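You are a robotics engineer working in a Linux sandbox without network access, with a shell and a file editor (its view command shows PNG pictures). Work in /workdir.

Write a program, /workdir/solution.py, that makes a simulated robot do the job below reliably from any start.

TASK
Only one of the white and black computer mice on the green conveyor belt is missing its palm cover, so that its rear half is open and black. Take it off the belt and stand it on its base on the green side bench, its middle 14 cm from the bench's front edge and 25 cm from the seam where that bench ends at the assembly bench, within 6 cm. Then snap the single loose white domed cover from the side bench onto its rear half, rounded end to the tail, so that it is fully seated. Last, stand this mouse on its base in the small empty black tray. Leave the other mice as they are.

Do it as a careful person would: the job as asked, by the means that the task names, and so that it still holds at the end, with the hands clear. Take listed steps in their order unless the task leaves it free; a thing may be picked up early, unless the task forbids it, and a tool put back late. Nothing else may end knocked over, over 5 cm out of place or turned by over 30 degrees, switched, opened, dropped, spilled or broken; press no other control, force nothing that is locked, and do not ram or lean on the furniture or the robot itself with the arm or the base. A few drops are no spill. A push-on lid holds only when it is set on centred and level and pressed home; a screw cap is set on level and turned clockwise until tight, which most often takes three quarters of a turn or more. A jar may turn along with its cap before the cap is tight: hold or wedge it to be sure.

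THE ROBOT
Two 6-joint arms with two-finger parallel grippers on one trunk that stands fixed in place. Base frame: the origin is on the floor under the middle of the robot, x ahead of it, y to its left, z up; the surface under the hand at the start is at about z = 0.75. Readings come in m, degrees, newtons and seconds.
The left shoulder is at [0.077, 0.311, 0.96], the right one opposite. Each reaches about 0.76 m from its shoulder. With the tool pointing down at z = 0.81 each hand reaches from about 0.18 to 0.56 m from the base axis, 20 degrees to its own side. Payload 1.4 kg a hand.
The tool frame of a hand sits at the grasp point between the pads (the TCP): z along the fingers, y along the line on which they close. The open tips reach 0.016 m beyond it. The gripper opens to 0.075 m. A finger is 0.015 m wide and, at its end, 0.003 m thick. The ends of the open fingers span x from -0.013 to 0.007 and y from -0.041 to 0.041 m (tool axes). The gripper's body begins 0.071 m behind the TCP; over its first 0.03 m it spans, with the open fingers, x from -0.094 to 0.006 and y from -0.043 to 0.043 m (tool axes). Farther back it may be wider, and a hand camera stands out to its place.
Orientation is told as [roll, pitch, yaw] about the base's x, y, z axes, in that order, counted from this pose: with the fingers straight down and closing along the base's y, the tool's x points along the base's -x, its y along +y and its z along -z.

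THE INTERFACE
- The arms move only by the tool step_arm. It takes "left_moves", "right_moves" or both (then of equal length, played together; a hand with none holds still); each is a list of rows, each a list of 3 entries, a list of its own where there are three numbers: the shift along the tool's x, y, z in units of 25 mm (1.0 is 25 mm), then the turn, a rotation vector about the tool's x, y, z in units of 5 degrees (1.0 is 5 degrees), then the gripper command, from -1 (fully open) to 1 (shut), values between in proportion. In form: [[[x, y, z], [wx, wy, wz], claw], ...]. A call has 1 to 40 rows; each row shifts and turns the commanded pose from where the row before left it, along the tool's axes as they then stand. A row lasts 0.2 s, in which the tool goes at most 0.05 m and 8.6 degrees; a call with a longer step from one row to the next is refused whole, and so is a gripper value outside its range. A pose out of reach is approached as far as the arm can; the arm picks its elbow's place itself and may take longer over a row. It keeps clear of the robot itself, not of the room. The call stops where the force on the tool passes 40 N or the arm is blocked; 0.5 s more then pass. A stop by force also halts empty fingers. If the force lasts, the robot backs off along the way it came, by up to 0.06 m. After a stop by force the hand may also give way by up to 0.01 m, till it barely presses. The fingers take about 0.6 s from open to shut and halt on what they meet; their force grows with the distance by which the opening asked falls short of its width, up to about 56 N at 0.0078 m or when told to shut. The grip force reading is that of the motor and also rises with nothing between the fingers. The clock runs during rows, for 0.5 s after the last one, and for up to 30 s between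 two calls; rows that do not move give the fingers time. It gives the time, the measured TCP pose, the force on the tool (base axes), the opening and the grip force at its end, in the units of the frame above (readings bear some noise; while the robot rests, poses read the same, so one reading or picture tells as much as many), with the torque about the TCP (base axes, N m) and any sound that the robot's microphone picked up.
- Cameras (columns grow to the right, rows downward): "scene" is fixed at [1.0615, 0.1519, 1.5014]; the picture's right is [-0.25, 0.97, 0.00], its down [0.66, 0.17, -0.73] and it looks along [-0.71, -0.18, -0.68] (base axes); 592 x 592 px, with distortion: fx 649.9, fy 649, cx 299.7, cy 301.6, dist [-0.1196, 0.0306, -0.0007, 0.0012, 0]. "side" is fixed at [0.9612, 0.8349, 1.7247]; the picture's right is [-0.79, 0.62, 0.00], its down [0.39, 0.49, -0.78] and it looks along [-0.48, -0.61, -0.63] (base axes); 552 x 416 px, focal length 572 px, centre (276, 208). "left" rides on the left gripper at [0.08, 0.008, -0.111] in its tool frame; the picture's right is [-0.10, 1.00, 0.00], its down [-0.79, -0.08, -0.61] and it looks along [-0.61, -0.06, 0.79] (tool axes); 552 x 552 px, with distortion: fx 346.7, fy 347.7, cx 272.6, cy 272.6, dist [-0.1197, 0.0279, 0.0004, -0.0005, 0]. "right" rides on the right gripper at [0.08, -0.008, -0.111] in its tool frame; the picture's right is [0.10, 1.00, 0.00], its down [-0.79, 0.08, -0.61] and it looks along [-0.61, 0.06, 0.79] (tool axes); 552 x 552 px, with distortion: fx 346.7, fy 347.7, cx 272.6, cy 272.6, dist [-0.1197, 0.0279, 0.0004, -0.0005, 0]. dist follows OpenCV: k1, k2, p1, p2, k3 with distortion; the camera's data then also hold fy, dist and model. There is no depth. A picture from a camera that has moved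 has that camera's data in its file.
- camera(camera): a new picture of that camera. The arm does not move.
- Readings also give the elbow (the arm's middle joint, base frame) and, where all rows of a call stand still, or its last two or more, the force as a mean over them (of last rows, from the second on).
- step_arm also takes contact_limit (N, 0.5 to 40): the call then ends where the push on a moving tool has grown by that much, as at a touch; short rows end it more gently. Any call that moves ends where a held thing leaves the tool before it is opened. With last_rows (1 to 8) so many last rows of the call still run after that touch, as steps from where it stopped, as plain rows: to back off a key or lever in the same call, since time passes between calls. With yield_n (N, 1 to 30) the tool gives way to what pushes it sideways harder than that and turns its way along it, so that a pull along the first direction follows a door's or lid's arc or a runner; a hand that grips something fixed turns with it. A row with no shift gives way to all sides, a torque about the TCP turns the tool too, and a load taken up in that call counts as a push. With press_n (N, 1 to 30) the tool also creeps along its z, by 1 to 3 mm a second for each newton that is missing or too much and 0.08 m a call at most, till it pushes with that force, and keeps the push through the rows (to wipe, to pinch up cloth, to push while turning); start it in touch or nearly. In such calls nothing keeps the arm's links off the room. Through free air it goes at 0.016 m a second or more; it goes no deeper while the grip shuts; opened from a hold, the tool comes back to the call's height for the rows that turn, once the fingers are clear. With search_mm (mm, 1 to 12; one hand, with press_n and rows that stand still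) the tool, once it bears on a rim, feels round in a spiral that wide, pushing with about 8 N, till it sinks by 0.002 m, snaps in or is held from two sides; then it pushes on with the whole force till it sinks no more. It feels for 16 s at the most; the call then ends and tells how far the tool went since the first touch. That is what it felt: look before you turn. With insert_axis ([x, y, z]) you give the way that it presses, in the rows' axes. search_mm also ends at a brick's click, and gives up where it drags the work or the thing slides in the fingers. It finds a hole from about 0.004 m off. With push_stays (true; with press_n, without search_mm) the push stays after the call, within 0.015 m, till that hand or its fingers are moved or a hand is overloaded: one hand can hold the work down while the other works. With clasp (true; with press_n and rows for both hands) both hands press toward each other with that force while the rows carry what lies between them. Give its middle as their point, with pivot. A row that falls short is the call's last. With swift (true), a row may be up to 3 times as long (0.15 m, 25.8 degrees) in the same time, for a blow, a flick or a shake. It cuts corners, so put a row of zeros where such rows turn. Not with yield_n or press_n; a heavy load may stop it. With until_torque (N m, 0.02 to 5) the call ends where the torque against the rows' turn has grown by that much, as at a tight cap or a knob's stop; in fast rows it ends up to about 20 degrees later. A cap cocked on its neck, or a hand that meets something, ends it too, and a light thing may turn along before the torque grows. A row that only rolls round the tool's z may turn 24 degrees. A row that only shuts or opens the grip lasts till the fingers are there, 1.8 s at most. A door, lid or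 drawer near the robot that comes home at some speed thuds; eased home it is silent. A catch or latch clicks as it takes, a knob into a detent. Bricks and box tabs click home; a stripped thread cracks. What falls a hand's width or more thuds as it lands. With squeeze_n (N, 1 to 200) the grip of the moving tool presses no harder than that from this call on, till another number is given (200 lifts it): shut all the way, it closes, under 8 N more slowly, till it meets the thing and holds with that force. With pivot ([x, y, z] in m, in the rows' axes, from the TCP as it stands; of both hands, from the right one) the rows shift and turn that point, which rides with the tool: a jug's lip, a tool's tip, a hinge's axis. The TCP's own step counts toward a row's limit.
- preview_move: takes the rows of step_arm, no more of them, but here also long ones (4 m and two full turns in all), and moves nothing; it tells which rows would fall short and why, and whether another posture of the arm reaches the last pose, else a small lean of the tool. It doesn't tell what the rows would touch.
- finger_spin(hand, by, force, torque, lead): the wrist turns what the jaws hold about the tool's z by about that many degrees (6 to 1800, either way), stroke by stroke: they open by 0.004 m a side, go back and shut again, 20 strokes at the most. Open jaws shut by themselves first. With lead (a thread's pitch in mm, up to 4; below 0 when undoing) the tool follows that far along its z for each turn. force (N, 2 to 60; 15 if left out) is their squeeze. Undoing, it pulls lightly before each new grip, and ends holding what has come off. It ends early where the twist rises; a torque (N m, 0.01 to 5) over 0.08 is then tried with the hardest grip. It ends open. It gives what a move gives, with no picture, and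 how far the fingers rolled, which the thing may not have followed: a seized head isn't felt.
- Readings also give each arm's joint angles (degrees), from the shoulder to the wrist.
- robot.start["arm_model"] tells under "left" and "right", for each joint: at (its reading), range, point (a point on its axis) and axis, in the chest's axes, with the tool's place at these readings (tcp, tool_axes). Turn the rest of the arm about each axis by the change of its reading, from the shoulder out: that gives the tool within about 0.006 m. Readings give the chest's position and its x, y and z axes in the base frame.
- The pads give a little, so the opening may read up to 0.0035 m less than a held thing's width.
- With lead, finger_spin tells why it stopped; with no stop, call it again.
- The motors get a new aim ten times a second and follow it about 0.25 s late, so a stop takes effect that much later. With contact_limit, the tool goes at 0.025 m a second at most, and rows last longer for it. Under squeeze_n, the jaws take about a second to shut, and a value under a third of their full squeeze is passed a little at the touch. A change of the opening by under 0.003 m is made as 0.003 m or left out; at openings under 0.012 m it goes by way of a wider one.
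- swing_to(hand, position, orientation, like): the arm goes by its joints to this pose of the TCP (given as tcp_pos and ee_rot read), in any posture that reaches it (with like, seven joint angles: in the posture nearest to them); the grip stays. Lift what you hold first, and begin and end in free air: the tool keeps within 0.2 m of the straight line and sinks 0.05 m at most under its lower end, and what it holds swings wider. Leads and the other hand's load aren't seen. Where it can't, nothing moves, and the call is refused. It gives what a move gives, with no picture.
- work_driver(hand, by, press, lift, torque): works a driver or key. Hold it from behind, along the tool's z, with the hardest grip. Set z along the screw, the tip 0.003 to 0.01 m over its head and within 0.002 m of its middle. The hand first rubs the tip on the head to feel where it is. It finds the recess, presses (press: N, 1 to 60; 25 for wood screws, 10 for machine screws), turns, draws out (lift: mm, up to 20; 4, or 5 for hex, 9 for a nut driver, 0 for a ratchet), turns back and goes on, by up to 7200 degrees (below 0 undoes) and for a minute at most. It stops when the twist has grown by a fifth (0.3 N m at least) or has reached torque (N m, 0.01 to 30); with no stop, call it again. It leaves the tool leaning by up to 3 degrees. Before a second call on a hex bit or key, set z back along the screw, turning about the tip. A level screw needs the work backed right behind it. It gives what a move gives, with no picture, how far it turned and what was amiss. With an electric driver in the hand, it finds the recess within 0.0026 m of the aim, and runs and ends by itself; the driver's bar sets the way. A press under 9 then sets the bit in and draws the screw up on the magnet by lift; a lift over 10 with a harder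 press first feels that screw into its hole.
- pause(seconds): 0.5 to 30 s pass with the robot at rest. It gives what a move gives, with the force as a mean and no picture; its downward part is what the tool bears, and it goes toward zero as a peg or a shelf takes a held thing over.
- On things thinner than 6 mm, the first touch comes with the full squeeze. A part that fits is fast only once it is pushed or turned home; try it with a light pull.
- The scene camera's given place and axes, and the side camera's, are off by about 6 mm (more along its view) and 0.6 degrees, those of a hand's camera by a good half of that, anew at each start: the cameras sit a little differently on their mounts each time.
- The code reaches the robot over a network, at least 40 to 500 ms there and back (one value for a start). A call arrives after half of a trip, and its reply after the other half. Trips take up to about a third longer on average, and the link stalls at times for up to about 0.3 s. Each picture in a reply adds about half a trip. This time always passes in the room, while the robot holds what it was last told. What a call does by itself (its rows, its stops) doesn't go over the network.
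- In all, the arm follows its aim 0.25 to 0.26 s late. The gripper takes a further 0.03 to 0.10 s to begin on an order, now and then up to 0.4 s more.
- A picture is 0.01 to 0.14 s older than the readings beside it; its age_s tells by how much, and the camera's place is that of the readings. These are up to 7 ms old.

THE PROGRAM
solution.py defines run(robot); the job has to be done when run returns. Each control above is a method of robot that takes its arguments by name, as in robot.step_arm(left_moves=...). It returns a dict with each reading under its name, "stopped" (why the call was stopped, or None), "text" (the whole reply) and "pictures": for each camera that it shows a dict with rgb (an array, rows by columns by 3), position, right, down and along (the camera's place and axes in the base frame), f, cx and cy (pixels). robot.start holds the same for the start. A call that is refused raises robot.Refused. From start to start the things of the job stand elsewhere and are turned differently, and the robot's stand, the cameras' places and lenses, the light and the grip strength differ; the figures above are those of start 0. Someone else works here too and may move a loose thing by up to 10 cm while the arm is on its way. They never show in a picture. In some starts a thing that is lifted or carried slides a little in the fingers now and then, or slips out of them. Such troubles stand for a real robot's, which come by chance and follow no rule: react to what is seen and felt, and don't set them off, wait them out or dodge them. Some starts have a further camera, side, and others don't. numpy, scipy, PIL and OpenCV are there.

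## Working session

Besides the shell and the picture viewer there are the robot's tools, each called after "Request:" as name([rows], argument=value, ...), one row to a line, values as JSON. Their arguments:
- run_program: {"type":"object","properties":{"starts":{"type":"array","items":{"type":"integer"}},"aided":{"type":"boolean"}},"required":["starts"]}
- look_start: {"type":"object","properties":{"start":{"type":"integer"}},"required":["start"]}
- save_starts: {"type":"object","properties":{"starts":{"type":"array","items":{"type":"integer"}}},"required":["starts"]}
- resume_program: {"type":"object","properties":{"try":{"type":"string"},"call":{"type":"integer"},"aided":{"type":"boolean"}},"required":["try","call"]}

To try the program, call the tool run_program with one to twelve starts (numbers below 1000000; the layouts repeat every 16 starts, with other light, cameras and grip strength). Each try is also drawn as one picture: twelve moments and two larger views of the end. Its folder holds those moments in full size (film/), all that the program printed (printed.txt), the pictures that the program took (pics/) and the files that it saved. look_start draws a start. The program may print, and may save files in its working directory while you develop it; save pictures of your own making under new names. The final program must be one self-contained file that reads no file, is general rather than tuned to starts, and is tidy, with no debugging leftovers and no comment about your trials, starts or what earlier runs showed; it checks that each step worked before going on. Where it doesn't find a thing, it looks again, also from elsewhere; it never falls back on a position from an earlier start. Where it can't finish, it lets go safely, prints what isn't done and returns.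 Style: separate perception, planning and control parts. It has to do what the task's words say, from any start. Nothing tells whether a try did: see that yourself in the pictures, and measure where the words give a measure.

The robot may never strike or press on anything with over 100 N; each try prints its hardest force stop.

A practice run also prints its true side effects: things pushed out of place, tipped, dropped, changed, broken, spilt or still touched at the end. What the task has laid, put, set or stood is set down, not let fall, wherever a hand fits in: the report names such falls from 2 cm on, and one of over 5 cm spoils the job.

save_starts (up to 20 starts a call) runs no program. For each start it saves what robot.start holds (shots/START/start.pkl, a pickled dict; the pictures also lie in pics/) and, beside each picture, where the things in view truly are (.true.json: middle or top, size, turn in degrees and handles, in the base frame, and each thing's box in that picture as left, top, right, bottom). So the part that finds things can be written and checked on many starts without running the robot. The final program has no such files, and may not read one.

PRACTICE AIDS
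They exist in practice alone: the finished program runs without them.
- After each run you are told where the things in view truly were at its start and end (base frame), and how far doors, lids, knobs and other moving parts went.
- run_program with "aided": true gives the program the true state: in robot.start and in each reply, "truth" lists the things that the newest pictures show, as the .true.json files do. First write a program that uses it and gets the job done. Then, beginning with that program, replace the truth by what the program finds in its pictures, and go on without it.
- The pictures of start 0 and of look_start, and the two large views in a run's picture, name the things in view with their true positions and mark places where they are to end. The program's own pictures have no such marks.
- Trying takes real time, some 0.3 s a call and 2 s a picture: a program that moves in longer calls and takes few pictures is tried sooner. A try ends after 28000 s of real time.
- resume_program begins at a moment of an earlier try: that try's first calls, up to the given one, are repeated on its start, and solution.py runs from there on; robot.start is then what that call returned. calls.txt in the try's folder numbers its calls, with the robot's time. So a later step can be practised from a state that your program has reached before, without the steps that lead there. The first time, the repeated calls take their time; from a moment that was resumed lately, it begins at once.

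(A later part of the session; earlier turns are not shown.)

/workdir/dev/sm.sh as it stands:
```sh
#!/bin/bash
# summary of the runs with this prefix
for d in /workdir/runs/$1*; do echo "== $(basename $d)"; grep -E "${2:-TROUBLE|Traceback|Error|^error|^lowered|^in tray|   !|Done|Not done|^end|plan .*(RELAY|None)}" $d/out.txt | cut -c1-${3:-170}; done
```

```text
truly, at the end (base frame, m): loose-covered mouse middle [0.349, -0.356, 0.773], turned 5.0 degrees; side bench top [0.34, 0.08, 0.75], turned -90.0 degrees; black tray top [0.35, -0.358, 0.754], turned -168.0 degrees; bag of light guides middle [0.355, 0.5, 0.798], turned -90.0 degrees; right mouse button middle [0.334, -0.384, 0.781], turned to -0.0 degrees (shut 0.0, open 1.0); yellow speed button middle [0.35, -0.365, 0.788], slid to -0.0 (shut 0.0, open 0.001); scroll wheel middle [0.352, -0.39, 0.778], turned to 0.0 degrees (shut 0.0, open 360.0); left mouse button middle [0.37, -0.381, 0.781], turned to -0.0 degrees (shut 0.0, open 1.0); frosted light guide middle [0.348, -0.345, 0.782], turned 5.0 degrees; yellow thumb button middle [0.381, -0.366, 0.776], slid to -0.0 (shut 0.0, open 0.001); white palm cover middle [0.346, -0.317, 0.778], turned 5.0 degrees; black parts tray middle [0.35, -0.358, 0.76], turned -168.0 degrees; left mouse button middle [0.554, 0.639, 0.78], turned to -0.0 degrees (shut 0.0, open 1.0); right mouse button middle [0.574, 0.318, 0.78], turned to -0.0 degrees (shut 0.0, open 1.0); scroll wheel middle [0.566, 0.3, 0.777], turned to -0.0 degrees (shut 0.0, open 360.0); frosted light guide middle [0.53, -0.238, 0.759], turned 0.0 degrees
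truly, parts that move: left mouse button turns from 0 (shut) to 1 (open) degrees: -0 at the start, -0 to -0 on the way, -0 at the end; right mouse button turns from 0 (shut) to 1 (open) degrees: -0 at the start, -0 to -0 on the way, -0 at the end; scroll wheel turns from 0 (shut) to 360 (open) degrees: -0 at the start, -0 to -0 on the way, 0 at the end; right mouse button turns from 0 (shut) to 1 (open) degrees: -0 at the start, -0 to -0 on the way, -0 at the end; yellow thumb button slides from 0 (shut) to 1 (open) mm: -0 at the start, -0 to -0 on the way, -0 at the end; left mouse button turns from 0 (shut) to 1 (open) degrees: -0 at the start, -0 to -0 on the way, -0 at the end; scroll wheel turns from 0 (shut) to 360 (open) degrees: -0 at the start, -0 to -0 on the way, -0 at the end; left mouse button turns from 0 (shut) to 1 (open) degrees: -0 at the start, -0 to -0 on the way, -0 at the end
Done.
end 157 t=254

start 449846: the program ran to its end; ended at 292 s after 163 calls; force stops 0; side effects: none; picture: runs/053_start449846/film.png
truly, at the start (base frame, m): loose-covered mouse middle [0.694, 0.196, 0.772], turned 77.0 degrees; side bench top [0.39, 0.13, 0.75], turned -90.0 degrees; black tray top [0.414, -0.223, 0.754], turned 88.0 degrees; white palm cover middle [0.39, -0.02, 0.762], turned -90.0 degrees; black parts tray middle [0.414, -0.223, 0.76], turned 88.0 degrees; scroll wheel middle [0.605, 0.046, 0.777], turned to -0.0 degrees (shut 0.0, open 360.0); right mouse button middle [0.618, 0.061, 0.78], turned to -0.0 degrees (shut 0.0, open 1.0); left mouse button middle [0.624, 0.332, 0.78], turned to -0.0 degrees (shut 0.0, open 1.0); scroll wheel middle [0.616, 0.35, 0.777], turned to -0.0 degrees (shut 0.0, open 360.0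); left mouse button middle [0.608, 0.026, 0.78], turned to -0.0 degrees (shut 0.0, open 1.0); yellow thumb button middle [0.638, 0.319, 0.775], slid to -0.0 (shut 0.0, open 0.001); yellow speed button middle [0.629, 0.039, 0.787], slid to -0.0 (shut 0.0, open 0.001); right mouse button middle [0.624, 0.368, 0.78], turned to -0.0 degrees (shut 0.0, open 1.0); yellow speed button middle [0.641, 0.35, 0.787], slid to -0.0 (shut 0.0, open 0.001); yellow thumb button middle [0.618, 0.01, 0.775], slid to -0.0 (shut 0.0, open 0.001); frosted light guide middle [0.683, 0.198, 0.781], turned 77.0 degrees
truly, at the end (base frame, m): loose-covered mouse middle [0.416, -0.223, 0.773], turned 96.0 degrees; side bench top [0.39, 0.13, 0.75], turned -90.0 degrees; black tray top [0.414, -0.223, 0.754], turned 88.0 degrees; bag of light guides middle [0.405, 0.55, 0.798], turned -90.0 degrees; white palm cover middle [0.378, -0.227, 0.778], turned 97.0 degrees; frosted light guide middle [0.406, -0.224, 0.782], turned 96.0 degrees; yellow speed button middle [0.426, -0.222, 0.788], slid to -0.0 (shut 0.0, open 0.001); right mouse button middle [0.445, -0.238, 0.781], turned to -0.0 degrees (shut 0.0, open 1.0); black parts tray middle [0.414, -0.223, 0.76], turned 88.0 degrees; scroll wheel middle [0.451, -0.219, 0.778], turned to 0.0 degrees (shut 0.0, open 360.0); left mouse button middle [0.441, -0.202, 0.781], turned to -0.0 degrees (shut 0.0, open 1.0); yellow thumb button middle [0.426, -0.191, 0.776], slid to -0.0 (shut 0.0, open 0.001); scroll wheel middle [0.616, 0.35, 0.777], turned to -0.0 degrees (shut 0.0, open 360.0); right mouse button middle [0.624, 0.368, 0.78], turned to -0.0 degrees (shut 0.0, open 1.0); left mouse button middle [0.624, 0.332, 0.78], turned to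 -0.0 degrees (shut 0.0, open 1.0); yellow speed button middle [0.641, 0.35, 0.787], slid to -0.0 (shut 0.0, open 0.001)
truly, parts that move: scroll wheel turns from 0 (shut) to 360 (open) degrees: -0 at the start, -0 to -0 on the way, -0 at the end; right mouse button turns from 0 (shut) to 1 (open) degrees: -0 at the start, -0 to -0 on the way, -0 at the end; left mouse button turns from 0 (shut) to 1 (open) degrees: -0 at the start, -0 to -0 on the way, -0 at the end; scroll wheel turns from 0 (shut) to 360 (open) degrees: -0 at the start, -0 to -0 on the way, -0 at the end; left mouse button turns from 0 (shut) to 1 (open) degrees: -0 at the start, -0 to -0 on the way, -0 at the end; yellow thumb button slides from 0 (shut) to 1 (open) mm: -0 at the start, -0 to -0 on the way, -0 at the end; yellow speed button slides from 0 (shut) to 1 (open) mm: -0 at the start, -0 to -0 on the way, -0 at the end; right mouse button turns from 0 (shut) to 1 (open) degrees: -0 at the start, -0 to -0 on the way, -0 at the end
Done.
end 163 t=292

start 971095: the program ran to its end; ended at 350 s after 184 calls; force stops 0; side effects: none; picture: runs/053_start971095/film.png
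truly, at the start (base frame, m): loose-covered mouse middle [0.625, 0.195, 0.772], turned 99.0 degrees; side bench top [0.34, 0.08, 0.75], turned -90.0 degrees; black tray top [0.289, -0.324, 0.754], turned 54.0 degrees; bag of light guides middle [0.355, 0.5, 0.798], turned -90.0 degrees; white palm cover middle [0.34, -0.07, 0.762], turned -90.0 degrees; black parts tray middle [0.289, -0.324, 0.76], turned 54.0 degrees; frosted light guide middle [0.515, -0.215, 0.757], turned -81.0 degrees; frosted light guide middle [0.53, -0.238, 0.759], turned 0.0 degrees; frosted light guide middle [0.543, -0.225, 0.752], turned -157.0 degrees; frosted light guide middle [0.545, -0.239, 0.758], turned -134.0 degrees; frosted light guide middle [0.548, -0.251, 0.76], turned -110.0 degrees; left mouse button middle [0.558, -0.024, 0.78], turned to -0.0 degrees (shut 0.0, open 1.0); frosted light guide middle [0.555, -0.264, 0.77], turned -180.0 degrees; yellow thumb button middle [0.568, -0.04, 0.775], slid to -0.0 (shut 0.0, open 0.001); scroll wheel middle [0.555, -0.004, 0.777], turned to -0.0 degrees (shut 0.0, open 360.0); frosted light guide middle [0.556, -0.268, 0.761], turned -111.0 degrees
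truly, at the end (base frame, m): loose-covered mouse middle [0.291, -0.326, 0.773], turned 54.0 degrees; side bench top [0.34, 0.08, 0.75], turned -90.0 degrees; black tray top [0.289, -0.324, 0.754], turned 54.0 degrees; bag of light guides middle [0.355, 0.5, 0.798], turned -90.0 degrees; right mouse button middle [0.302, -0.357, 0.781], turned to -0.0 degrees (shut 0.0, open 1.0); yellow speed button middle [0.299, -0.332, 0.788], slid to -0.0 (shut 0.0, open 0.001); scroll wheel middle [0.319, -0.347, 0.778], turned to -0.0 degrees (shut 0.0, open 360.0); frosted light guide middle [0.283, -0.32, 0.782], turned 54.0 degrees; left mouse button middle [0.323, -0.327, 0.781], turned to -0.0 degrees (shut 0.0, open 1.0); white palm cover middle [0.26, -0.303, 0.778], turned 54.0 degrees; yellow thumb button middle [0.319, -0.309, 0.776], slid to -0.0 (shut 0.0, open 0.001); black parts tray middle [0.289, -0.324, 0.76], turned 54.0 degrees; left mouse button middle [0.554, 0.639, 0.78], turned to -0.0 degrees (shut 0.0, open 1.0); right mouse button middle [0.574, 0.318, 0.78], turned to -0.0 degrees (shut 0.0, open 1.0); scroll wheel middle [0.566, 0.3, 0.777], turned to -0.0 degrees (shut 0.0, open 360.0); right mouse button middle [0.562, 0.674, 0.78], turned to -0.0 degrees (shut 0.0, open 1.0)
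truly, parts that move: left mouse button turns from 0 (shut) to 1 (open) degrees: -0 at the start, -0 to -0 on the way, -0 at the end; yellow thumb button slides from 0 (shut) to 1 (open) mm: -0 at the start, -0 to -0 on the way, -0 at the end; scroll wheel turns from 0 (shut) to 360 (open) degrees: -0 at the start, -0 to -0 on the way, -0 at the end; left mouse button turns from 0 (shut) to 1 (open) degrees: -0 at the start, -0 to -0 on the way, -0 at the end; right mouse button turns from 0 (shut) to 1 (open) degrees: -0 at the start, -0 to -0 on the way, -0 at the end; right mouse button turns from 0 (shut) to 1 (open) degrees: -0 at the start, -0 to -0 on the way, -0 at the end; left mouse button turns from 0 (shut) to 1 (open) degrees: -0 at the start, -0 to -0 on the way, -0 at the end; yellow speed button slides from 0 (shut) to 1 (open) mm: -0 at the start, -0 to -0 on the way, -0 at the end
Looking again, because the left arm was stopped
Done.
end 184 t=350
```

```bash
cd /workdir/dev && cat build.sh && ./build.sh && wc /workdir/solution.py && tail -30 /workdir/solution.py && wc -l src/*
```

```text
#!/bin/bash
# usage: build.sh [extra files...]
cd /workdir/dev; cat src/[0-8]*.py "$@" > ../solution.py; python -m py_compile ../solution.py && wc -l ../solution.py
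1625 ../solution.py
 1625 10101 78498 /workdir/solution.py
        mask_out(view, "mouse", self.mouse.T)
        self.sight(view, self.tray)
        self.in_tray = stands_in(self.tray.T, self.mouse.T)

    def steps_left(self):
        steps = ((self.on_bench, self.stand_on_bench, "standing the mouse on the side bench"),
                 (self.covered, self.bring_cover, "laying the cover on the mouse"),
                 (self.snapped, self.seat_cover, "snapping the cover home"),
                 (self.in_tray, self.stand_in_tray, "standing the mouse in the tray"))
        return [(step, words) for done, step, words in steps if not done]


def run(robot):
    job, surveyed, troubles = Job(robot), False, 0
    for _ in range(MOST_STEPS):
        if not job.steps_left() or troubles == MOST_TROUBLES:
            break
        try:
            if not surveyed:
                job.survey()
                surveyed = True
            job.steps_left()[0][0]()
        except (Trouble, ValueError) as trouble:
            print("Looking again, because", trouble)
            surveyed, troubles = False, troubles + 1
            job.recover()
    with suppress(Trouble):
        job.use(None)
    left = [words for _, words in job.steps_left()]
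    print("Not done: " + "; ".join(left) if left else "Done.")
  108 src/10_geom.py
  120 src/20_shapes.py
  171 src/30_view.py
  156 src/31_fit.py
   70 src/32_locate.py
   53 src/33_bench.py
   79 src/40_kin.py
  237 src/41_plan.py
  173 src/60_arm.py
  458 src/70_job.py
 1625 total
```

```bash
cd /workdir/dev && ./sm.sh 053 "TROUBLE|   !" 2>&1 | head -60; ls /workdir
```

```text
== 053_start315364
   ! 91 step_arm ['heard: snap']
== 053_start324885
   ! 98 step_arm ['heard: snap']
== 053_start331420
   ! 97 step_arm ['heard: snap']
== 053_start440995
   ! 117 step_arm ['heard: snap']
== 053_start449846
   ! 98 step_arm ['heard: snap']
== 053_start454929
   ! 94 step_arm ['heard: snap']
== 053_start476546
   ! 99 step_arm ['heard: snap']
== 053_start513006
   ! 27 step_arm ['stopped in row 8 (left hand): the held thing left the tool; the commanded pose is now the measured one']
   TROUBLE 27 the left arm was stopped ['stand_on_bench', 'fetch', 'move', 'move']
   ! 151 step_arm ['stopped in row 2 (left hand): the held thing left the tool; the commanded pose is now the measured one']
   TROUBLE 151 the left arm was stopped ['lay_cover', 'move', 'move']
   TROUBLE 151 the left arm was stopped ['seat_cover', 'g', 'lay_cover', 'move', 'move']
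   ! 205 step_arm ['heard: snap']
== 053_start732464
   ! 24 step_arm ['stopped in row 6 (left hand): the held thing left the tool; the commanded pose is now the measured one']
   TROUBLE 24 the left arm was stopped ['stand_on_bench', 'fetch', 'move', 'move']
   ! 132 step_arm ['heard: snap']
== 053_start799919
   ! 111 step_arm ['heard: snap']
== 053_start817757
   ! 104 step_arm ['heard: snap']
== 053_start971095
   ! 21 step_arm ['stopped in row 5 (left hand): the held thing left the tool; the commanded pose is now the measured one']
   TROUBLE 21 the left arm was stopped ['stand_on_bench', 'fetch', 'move', 'move']
   ! 124 step_arm ['heard: snap']
__pycache__
dev
pics
runs
shots
solution.py
start0
```

```bash
cd /workdir && sed -n 1,400p solution.py
```

```text
"""Puts the palm cover on the open mouse from the conveyor belt, and stands the mouse in the black tray.

Perception fits models of the mouse, the cover and the tray to the edges in the pictures. The fixed cameras tell
roughly where things are; each hand's own camera then guides it, which cancels the errors in the arm's readings.
Planning chooses the arm, the grasp and the way for each carry. Control moves one arm and feels for contact.
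The job checks every step by sight, grip or sound, and after any trouble it puts the load back and looks again.
"""

from contextlib import suppress

import cv2
import numpy as np
from scipy import fft
from scipy.interpolate import PchipInterpolator
from scipy.spatial import ConvexHull
from scipy.spatial.transform import Rotation

MM = 0.001
UP = np.array([0.0, 0.0, 1.0])
TABLE_HEIGHT = 0.75


# ======================================================================================
# Geometry: poses are 4 x 4 matrices, lengths are metres, angles are degrees
# ======================================================================================

def pose(position=(0, 0, 0), rotation=None):
    T = np.eye(4)
    T[:3, 3] = position
    if rotation is not None:
        T[:3, :3] = rotation
    return T


def turn(axes, angles):
    return Rotation.from_euler(axes, angles, degrees=True).as_matrix()


def rotvec(R):
    return Rotation.from_matrix(R[:3, :3]).as_rotvec(degrees=True)


def from_rotvec(v):
    return Rotation.from_rotvec(v, degrees=True).as_matrix()


def inv(T):
    return pose(-T[:3, :3].T @ T[:3, 3], T[:3, :3].T)


def apply(T, points):
    return np.asarray(points) @ T[:3, :3].T + T[:3, 3]


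def placed(poses, points):
    """The points, as carried along by each of a stack of poses."""
    return points @ np.swapaxes(poses[..., :3, :3], -1, -2) + poses[..., None, :3, 3]


def shifted(T, by):
    return pose(T[:3, 3] + by, T[:3, :3])


def unit(v):
    v = np.asarray(v, float)
    return v / np.maximum(np.linalg.norm(v, axis=-1, keepdims=True), 1e-12)


def wrap(angle):
    return (angle + 180.0) % 360.0 - 180.0


def yaw_of(T):
    return np.degrees(np.arctan2(T[1, 0], T[0, 0]))


def lean_of(T):
    return np.degrees(np.arccos(np.clip(T[2, 2], -1, 1)))


def flat_pose(x, y, z, yaw):
    return pose((x, y, z), turn("z", yaw))


def level(T):
    """The pose of a thing that stands on the table at the place and with the turn of T."""
    return flat_pose(T[0, 3], T[1, 3], TABLE_HEIGHT, yaw_of(T))


def propped(T):
    """Whether a thing leans more than the arm's errors can explain."""
    return lean_of(T) > 15


def leaned(T, leans):
    return [T @ pose(rotation=turn("xyz", lean)) for lean in leans]


def gap_between(A, B):
    """Distance and angle between two poses."""
    return np.linalg.norm(A[:3, 3] - B[:3, 3]), np.linalg.norm(rotvec(inv(A) @ B))


def close(A, B, distance, angle):
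    apart, turned = gap_between(A, B)
    return apart < distance and turned < angle


# ======================================================================================
# Shapes: each thing is a few convex parts. Tables are in millimetres. A thing's frame
# lies on the ground under its middle, with z up and y towards the mouse's tail.
# ======================================================================================

class Part:
    """A convex body.

    colour: the picture channel in which it stands out, or None if it only hides other parts;
    tone: how it looks from afar; behind: the parts that can hide its outline;
    open_end: the slice of its points that is a cut, not a face; rimmed: that cut is a visible edge.
    """

    def __init__(self, points, colour=None, tone=None, behind=(), open_end=None, rimmed=False):
        grid = np.asarray(points, float) * MM
        self.points = grid.reshape(-1, 3)
        self.coarse = self.points[::5] if len(self.points) > 200 else self.points
        self.colour, self.tone, self.behind = colour, tone, behind
        self.faces = ConvexHull(self.coarse).equations if tone else None
        self.open = np.zeros(len(self.points), bool)
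        self.ring = self.inner = None
        if open_end is not None:
            index = np.arange(len(self.points)).reshape(grid.shape[:2])
            self.open[index[open_end]] = True
            if rimmed:
                self.ring, self.inner = index[open_end], index[1 if open_end == 0 else -2]

    def hides(self, points, eye):
        """Which points this body hides from the eye."""
        depth = points @ self.faces[:, :3].T + self.faces[:, 3]
        slope = (eye - points) @ self.faces[:, :3].T
        crossing = -depth / np.where(slope == 0, 1e-12, slope)
        return np.where(slope < 0, crossing, 0.02).max(1) < np.where(slope > 0, crossing, 1).min(1)


def loft(sections, rings=24, around=33):
    """A dome through sections of: y, half width, lower edge, top, squareness."""
    table = np.array(sections, float)
    k = np.arange(len(table))
    y, w, low, top, n = PchipInterpolator(k, table)(np.linspace(0, k[-1], rings)).T[:, :, None]
    angle = np.linspace(0, np.pi, around)
    c, s = np.cos(angle), np.sin(angle)
    r = (abs(c) ** n + abs(s) ** n) ** (-1 / n)
    return np.stack([w * r * c, y + 0 * c, low + (top - low) * r * s], -1)


def mirrored(points):
    points = np.array(points, float)
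    return np.stack([points, points * [-1, 1, 1]], 1)


def rounded_rectangle(half_x, half_y, radius, z):
    angle = np.radians(np.arange(0, 91, 30))
    corner = np.c_[half_x - radius + radius * np.cos(angle), half_y - radius + radius * np.sin(angle), z + 0 * angle]
    return np.concatenate([corner * [sx, sy, 1] for sx in (1, -1) for sy in (1, -1)])


BASE_FRONT = [[12.1, -61.3, 13.6], [20.1, -59.8, 13.6], [26.4, -54.6, 12.4], [30.6, -30.0, 15.4], [14.0, -60.7, 0.1],
              [19.4, -58.2, 0.8], [25.5, -52.5, 1.4], [27.5, -37.1, 1.7], [32.6, -10.2, 16.0], [30.3, 11.2, 2.0]]
BASE_REAR = [[32.6, 21.8, 14.2], [32.2, 34.2, 11.7], [28.0, 46.2, 10.5], [20.9, 55.2, 9.3], [13.2, 60.9, 8.6],
             [5.0, 63.5, 8.2], [32.6, 20.5, 4.0], [32.0, 32.9, 2.9], [26.9, 44.5, 2.6], [20.5, 54.3, 2.3],
             [12.2, 61.3, 1.9], [3.5, 64.5, 2.0]]
OVER_BASE = ("shell", "strip", "arch", "hump", "cover")
MOUSE_BODY = {
    "base": Part(mirrored(BASE_FRONT + BASE_REAR), "dark", "dark", OVER_BASE),
    "shell": Part(loft([
        [-62.2, 10.6, 18.1, 19.1, 2.3], [-58.7, 20.5, 15.5, 20.2, 3.2], [-56.2, 23.5, 15.6, 21.2, 3.6],
        [-50.3, 28.2, 17.3, 23.1, 3.2], [-24.5, 30.7, 22.4, 31.0, 3.0], [4.0, 31.0, 25.8, 37.4, 3.4]]),
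        "white", "white", ("strip", "wheel"), -1, True),
    "slot": Part(mirrored([[4.6, -52.5, 22.2], [4.9, -42.0, 24.8]]), "slot", None, ("wheel",), -1),
    "speed": Part(mirrored([[0.6, -18.3, 33.3], [4.2, -14.3, 34.0], [4.1, -1.9, 36.9], [0.6, 1.3, 37.9]]),
                  "yellow", None, ("wheel",)),
    "strip": Part([[28, -56, 16], [26.4, -50, 22], [31, -47, 13], [32.5, -45, 21.5], [33.4, -19, 18.6],
                   [30, -33.5, 26], [33.5, 3.6, 22], [31, 4, 28]]),
    "wheel": Part(mirrored([[3, -46.5, 25], [3, -41.6, 31.7], [3, -34.7, 34.3], [3, -28.6, 33.4], [3, -24.6, 30.5]])),
    "arch": Part(loft([[4.2, 32.3, 16.2, 38.3, 3.2], [11.3, 32.3, 16.5, 38.4, 3.0]], 2, 21), "dark", "dark",
                 ("base", "shell", "strip", "wheel", "hump", "cover")),
}
HUMP = Part(mirrored([[24, 14, 16], [12, 13, 33], [12, 30, 30], [12, 44, 23], [22, 40, 13], [13, 50, 12], [9, 55, 15]]),
            None, "dark")
DOME = loft([[15.0, 32.8, 15.6, 39.9, 2.5], [21.9, 32.6, 14.6, 39.8, 2.5], [32.5, 32.2, 13.1, 38.2, 2.6],
             [47.0, 27.5, 11.3, 31.9, 2.6], [56.7, 19.6, 9.8, 24.3, 2.5], [61.5, 12.6, 9.0, 18.2, 2.7],
             [64.0, 5.3, 8.6, 13.2, 2.6]])
SEAT = pose(np.array([0, 38.0, 12.3]) * MM, turn("x", -8.4))    # the seated cover in the mouse's frame

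MOUSE_FRONT = dict(MOUSE_BODY, base=Part(mirrored(BASE_FRONT), "dark", "dark", OVER_BASE, slice(-2, None)),
                   arch=Part(MOUSE_BODY["arch"].points / MM, None, "dark"))
OPEN_MOUSE = dict(MOUSE_BODY, hump=HUMP)
WHOLE_MOUSE = dict(MOUSE_BODY, cover=Part(DOME, "white", "white", ("shell", "arch"), 0, True))
COVER = {"cover": Part(apply(inv(SEAT), DOME * MM) / MM, "white", "white", (), 0, True)}
TRAY = {"tray": Part(np.r_[rounded_rectangle(69, 78.8, 7.5, 17), rounded_rectangle(64.7, 74.7, 4, 0)], "dark", "plain")}
TRAY_FLOOR = 4 * MM

SHAPES = {"open mouse": OPEN_MOUSE, "mouse": WHOLE_MOUSE, "mouse front": MOUSE_FRONT, "cover": COVER, "tray": TRAY}
LOOKALIKE = {"open mouse": WHOLE_MOUSE, "mouse": OPEN_MOUSE}
# The room that a thing takes: half width, half length, corner radius, wall thickness, and its height along y
MOUSE_BLOCK = (33, 63, 24, 99, ((-63, -30, 0, 40, 63), (25, 36, 40, 40, 30)))
BLOCKS = {"open mouse": MOUSE_BLOCK, "mouse": MOUSE_BLOCK,
          "cover": (33, 26, 12, 99, ((0,), (31,))), "tray": (70, 80, 7, 7, ((0,), (20,)))}

FINGER_TIP = [[[6, 0, 16], [6, 2.7, 16], [-4.8, 0, 16], [-4.8, 2.7, 16]],
              [[6.4, 0, -12], [6.4, 7.4, -12], [-28, 0, -12], [-28, 3, -12]]]
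FINGER_ROOT = [[6.5, 0, -20], [6.5, 11, -20], [-35, 0, -20], [7, 0, -68], [7, 30, -68], [7, 21, -42],
               [-80, 0, -68], [-80, 20, -68]]
PALM = [[x, y, z] for x in (-94, 7) for y in (-60, 60) for z in (-66, -80)]


class Thing:
    """A loose thing of some kind, its pose T as last seen, and the carries that have been tried with it."""

    def __init__(self, kind, T=None):
        self.kind, self.T, self.tried = kind, T, []


def fingers(points, gap):
    """Both fingers' points in the tool frame (mm) at this opening."""
    one = np.array(points, float) + [0, gap / MM / 2, 0]
    return one, one * [1, -1, 1]


# ======================================================================================
# Perception: pictures, and the fit of a shape's edges to them
# ======================================================================================

BLOOM = {"white": 0.34, "yellow": 0.43, "dark": 0.14, "slot": -0.19}     # pixels by which a part looks too large
TABLE_GREEN = 85                                                         # its usual level in a picture


def shrunk_colours(rgb):
    return cv2.resize(np.asarray(rgb, np.float32), None, None, 0.125, 0.125, cv2.INTER_AREA).reshape(-1, 3) + 1


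def white_balance(rgb):
    """The gains, none below 1, that make the robot's black parts look neutral in a picture."""
    colours = shrunk_colours(rgb)
    r, g, b = colours.T
    greys = colours[(g < 1.6 * r) & (g > 0.75 * r) & (abs(np.log(b / g)) < 0.35)]
    blacks = greys[greys[:, 1] <= np.percentile(greys[:, 1], 30)]
    cast = np.median(blacks / blacks[:, 1:2], 0)
    return cast.max() / cast


def brightened(rgb):
    """The picture, made brighter if the table is dark in it."""
    r, g, _ = shrunk_colours(rgb).T
    return rgb * np.float32(np.clip(TABLE_GREEN / np.median([*g[g > 1.6 * r], TABLE_GREEN]), 1, 2))


class Camera:
    """One of the robot's cameras, with its colour cast taken out."""

    def __init__(self, robot, name):
        self.robot, self.name = robot, name
        self.gains = white_balance(robot.start["pictures"][name]["rgb"])
        self.first_view = View(robot.start["pictures"][name], self.gains)

    def view(self):
        return View(self.robot.camera(camera=self.name)["pictures"][self.name], self.gains)


class View:
    """One picture with its lens; `T` is the camera's pose as reported."""

    def __init__(self, picture, gains):
        self.rgb = brightened(np.minimum(np.asarray(picture["rgb"], np.float32) * gains, 255))
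        axes = np.array([picture["right"], picture["down"], picture["along"]], float).T
        self.T = pose(picture["position"], Rotation.from_matrix(axes).as_matrix())
        self.focal = np.array([picture["f"], picture.get("fy") or picture["f"]], float)
        self.centre = np.array([picture["cx"], picture["cy"]], float)
        dist = picture.get("dist")
        self.dist = np.zeros(5) if dist is None else np.array(dist, float)
        self.size = np.array(self.rgb.shape[1::-1])
        self.hidden = np.zeros(self.rgb.shape[:2], np.uint8)
        r, g, b = cv2.split(cv2.GaussianBlur(self.rgb, (0, 0), 0.6))
        self.channels = {
            "white": np.minimum(r, b),
            "yellow": np.minimum(r, g) - b,
            "dark": -20 * np.sqrt(np.maximum(g - 0.8 * r, 0) + 4),
            "slot": -np.minimum(r, b),
        }

    def pixels(self, Q):
        """Pixels of points given in the camera's frame."""
        n = Q[..., :2] / np.maximum(Q[..., 2:], 0.01)
        x, y = n[..., 0], n[..., 1]
        r2 = np.minimum(x * x + y * y, 2.0)
        k1, k2, p1, p2, k3 = self.dist
        s = 1 + r2 * (k1 + r2 * (k2 + r2 * k3))
        d = np.stack([x * s + 2 * p1 * x * y + p2 * (r2 + 2 * x * x),
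                      y * s + p1 * (r2 + 2 * y * y) + 2 * p2 * x * y], -1)
        return d * self.focal + self.centre

    def rays(self, uv):
        """Directions, in the camera's frame, of the given pixels."""
        K = np.array([[self.focal[0], 0, self.centre[0]], [0, self.focal[1], self.centre[1]], [0, 0, 1]])
        n = cv2.undistortPoints(np.asarray(uv, float).reshape(-1, 1, 2), K, self.dist)[:, 0]
        return np.c_[n, np.ones(len(n))]

    def shows(self, uv, hidden=None):
        """Which pixels lie in the picture and are not hidden."""
        hidden = self.hidden if hidden is None else hidden
        ij = np.clip(np.round(uv), 0, self.size - 1).astype(int)
        return ((uv > 2) & (uv < self.size - 3)).all(-1) & (hidden[ij[..., 1], ij[..., 0]] == 0)

    def silhouette(self, Q, margin, mask=None):
        """Mask of the convex body with the points Q (camera's frame), grown by a margin in pixels."""
        mask = np.zeros_like(self.hidden) if mask is None else mask
        hull = cv2.convexHull(np.round(np.clip(self.pixels(Q), -3000, 3000)).astype(np.int32))
        cv2.fillConvexPoly(mask, hull, 1)
        if margin:
            cv2.polylines(mask, [hull], True, 1, 2 * int(margin))
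        return mask


def sample(image, uv):
    uv = np.asarray(uv, np.float32)
    return cv2.remap(image, uv[..., 0], uv[..., 1], cv2.INTER_LINEAR, borderMode=cv2.BORDER_REPLICATE)


def outline(view, part, T, spacing):
    """Points on a part's visible edges, each as two indices and a blend, with outward normals."""
    Q = apply(T, part.points)
    uv = view.pixels(Q)
    a = cv2.convexHull(uv.astype(np.float32), returnPoints=False)[:, 0]
    b = np.roll(a, -1)
    normal = unit((uv[b] - uv[a]) @ [[0, -1], [1, 0]])
    normal *= np.sign(np.sum(normal * (uv[a] - uv.mean(0)), 1))[:, None]
    keep = ~(part.open[a] & part.open[b])
    a, b, normal = a[keep], b[keep], normal[keep]
    if part.ring is not None:
        i, j, inner = part.ring[:-1], part.ring[1:], part.inner[:-1]
        surface = unit(np.cross(Q[j] - Q[i], Q[inner] - Q[i]))
        surface *= np.sign(np.sum(surface * (Q[i] - Q.mean(0)), 1))[:, None]
        facing = np.sum(surface * unit(Q[i]), 1) < -0.12
        across = unit((uv[j] - uv[i]) @ [[0, -1], [1, 0]])
        across *= np.sign(np.sum(across * (uv[i] - uv[inner]), 1))[:, None]
        a, b, normal = np.r_[a, i[facing]], np.r_[b, j[facing]], np.r_[normal, across[facing]]
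    length = np.minimum(np.linalg.norm(uv[b] - uv[a], axis=1), 600)
    ends = np.cumsum(length)
    along = np.arange(spacing / 2, ends[-1] if len(ends) else 0, spacing)
    k = np.searchsorted(ends, along)
    return a[k], b[k], 1 - (ends[k] - along) / length[k], normal[k]


def find_edges(view, shape, T, reach, spacing=3.0):
    """Searches the picture across each edge of a shape whose pose in the camera's frame is T.

    Returns one record for each part: where its edge points are, and where they were found.
    The reach counts in grains: a grain is a pixel, or half a millimetre where that is more.
    """
    steps = np.arange(-reach - 1.5, reach + 1.51, 0.5)
    records = []
    for name, part in shape.items():
        if part.colour is None:
            continue
        a, b, t, normal = outline(view, part, T, spacing)
        points = part.points[a] + t[:, None] * (part.points[b] - part.points[a])
        uv = view.pixels(apply(T, points))
        hidden = view.hidden.copy()
        for other in part.behind:
            if other in shape:
                view.silhouette(apply(T, shape[other].points), 2, hidden)
        keep = view.shows(uv, hidden)
        for other in ("shell", "arch", "hump", "cover"):
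            if other in shape and other != name and not (other == "shell" and name in ("slot", "speed")):
                keep &= ~shape[other].hides(points, inv(T)[:3, 3])
        if not keep.any():
            continue
        a, b, t, normal, points, uv = (v[keep] for v in (a, b, t, normal, points, uv))
        grain = np.clip(0.5 * MM * view.focal[0] / apply(T, points)[:, 2], 1, 3)
        across = normal * grain[:, None]
        line = uv[:, None] + steps[None, :, None] * across[:, None]
        side = normal[:, None, ::-1] * [1.0, -1.0]
        profile = sum(sample(view.channels[part.colour], line + s * side) for s in (-1, 0, 1)) / 3
        fall = profile[:, :-4] - profile[:, 4:]
        if part.colour == "white":      # in the hand's shade it may be darker than what lies behind it
            fall = np.where(profile[:, :-4] > 60, abs(fall), fall)
        offsets = steps[2:-2]
        peak = (fall[:, 1:-1] >= fall[:, :-2]) & (fall[:, 1:-1] > fall[:, 2:])
        merit = np.sqrt(np.maximum(fall[:, 1:-1], 0)) * peak * np.exp(-0.5 * (offsets[1:-1] / reach) ** 2)
        k = merit.argmax(1) + 1
        rows = np.arange(len(k))
        before, top, after = fall[rows, k - 1], fall[rows, k], fall[rows, k + 1]
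        offset = offsets[k] + 0.25 * (before - after) / np.minimum(before - 2 * top + after, -1e-6)
        strength = np.clip((top - 6) / 24, 0, 1) * (merit.max(1) > 0)
        offset = np.where(strength > 0, offset, 0)
        records.append(dict(name=name, a=a, b=b, t=t, points=points, normal=normal / grain[:, None],
                            found=uv + offset[:, None] * across - BLOOM[part.colour] * normal, strength=strength))
    return records


class Fit:
```

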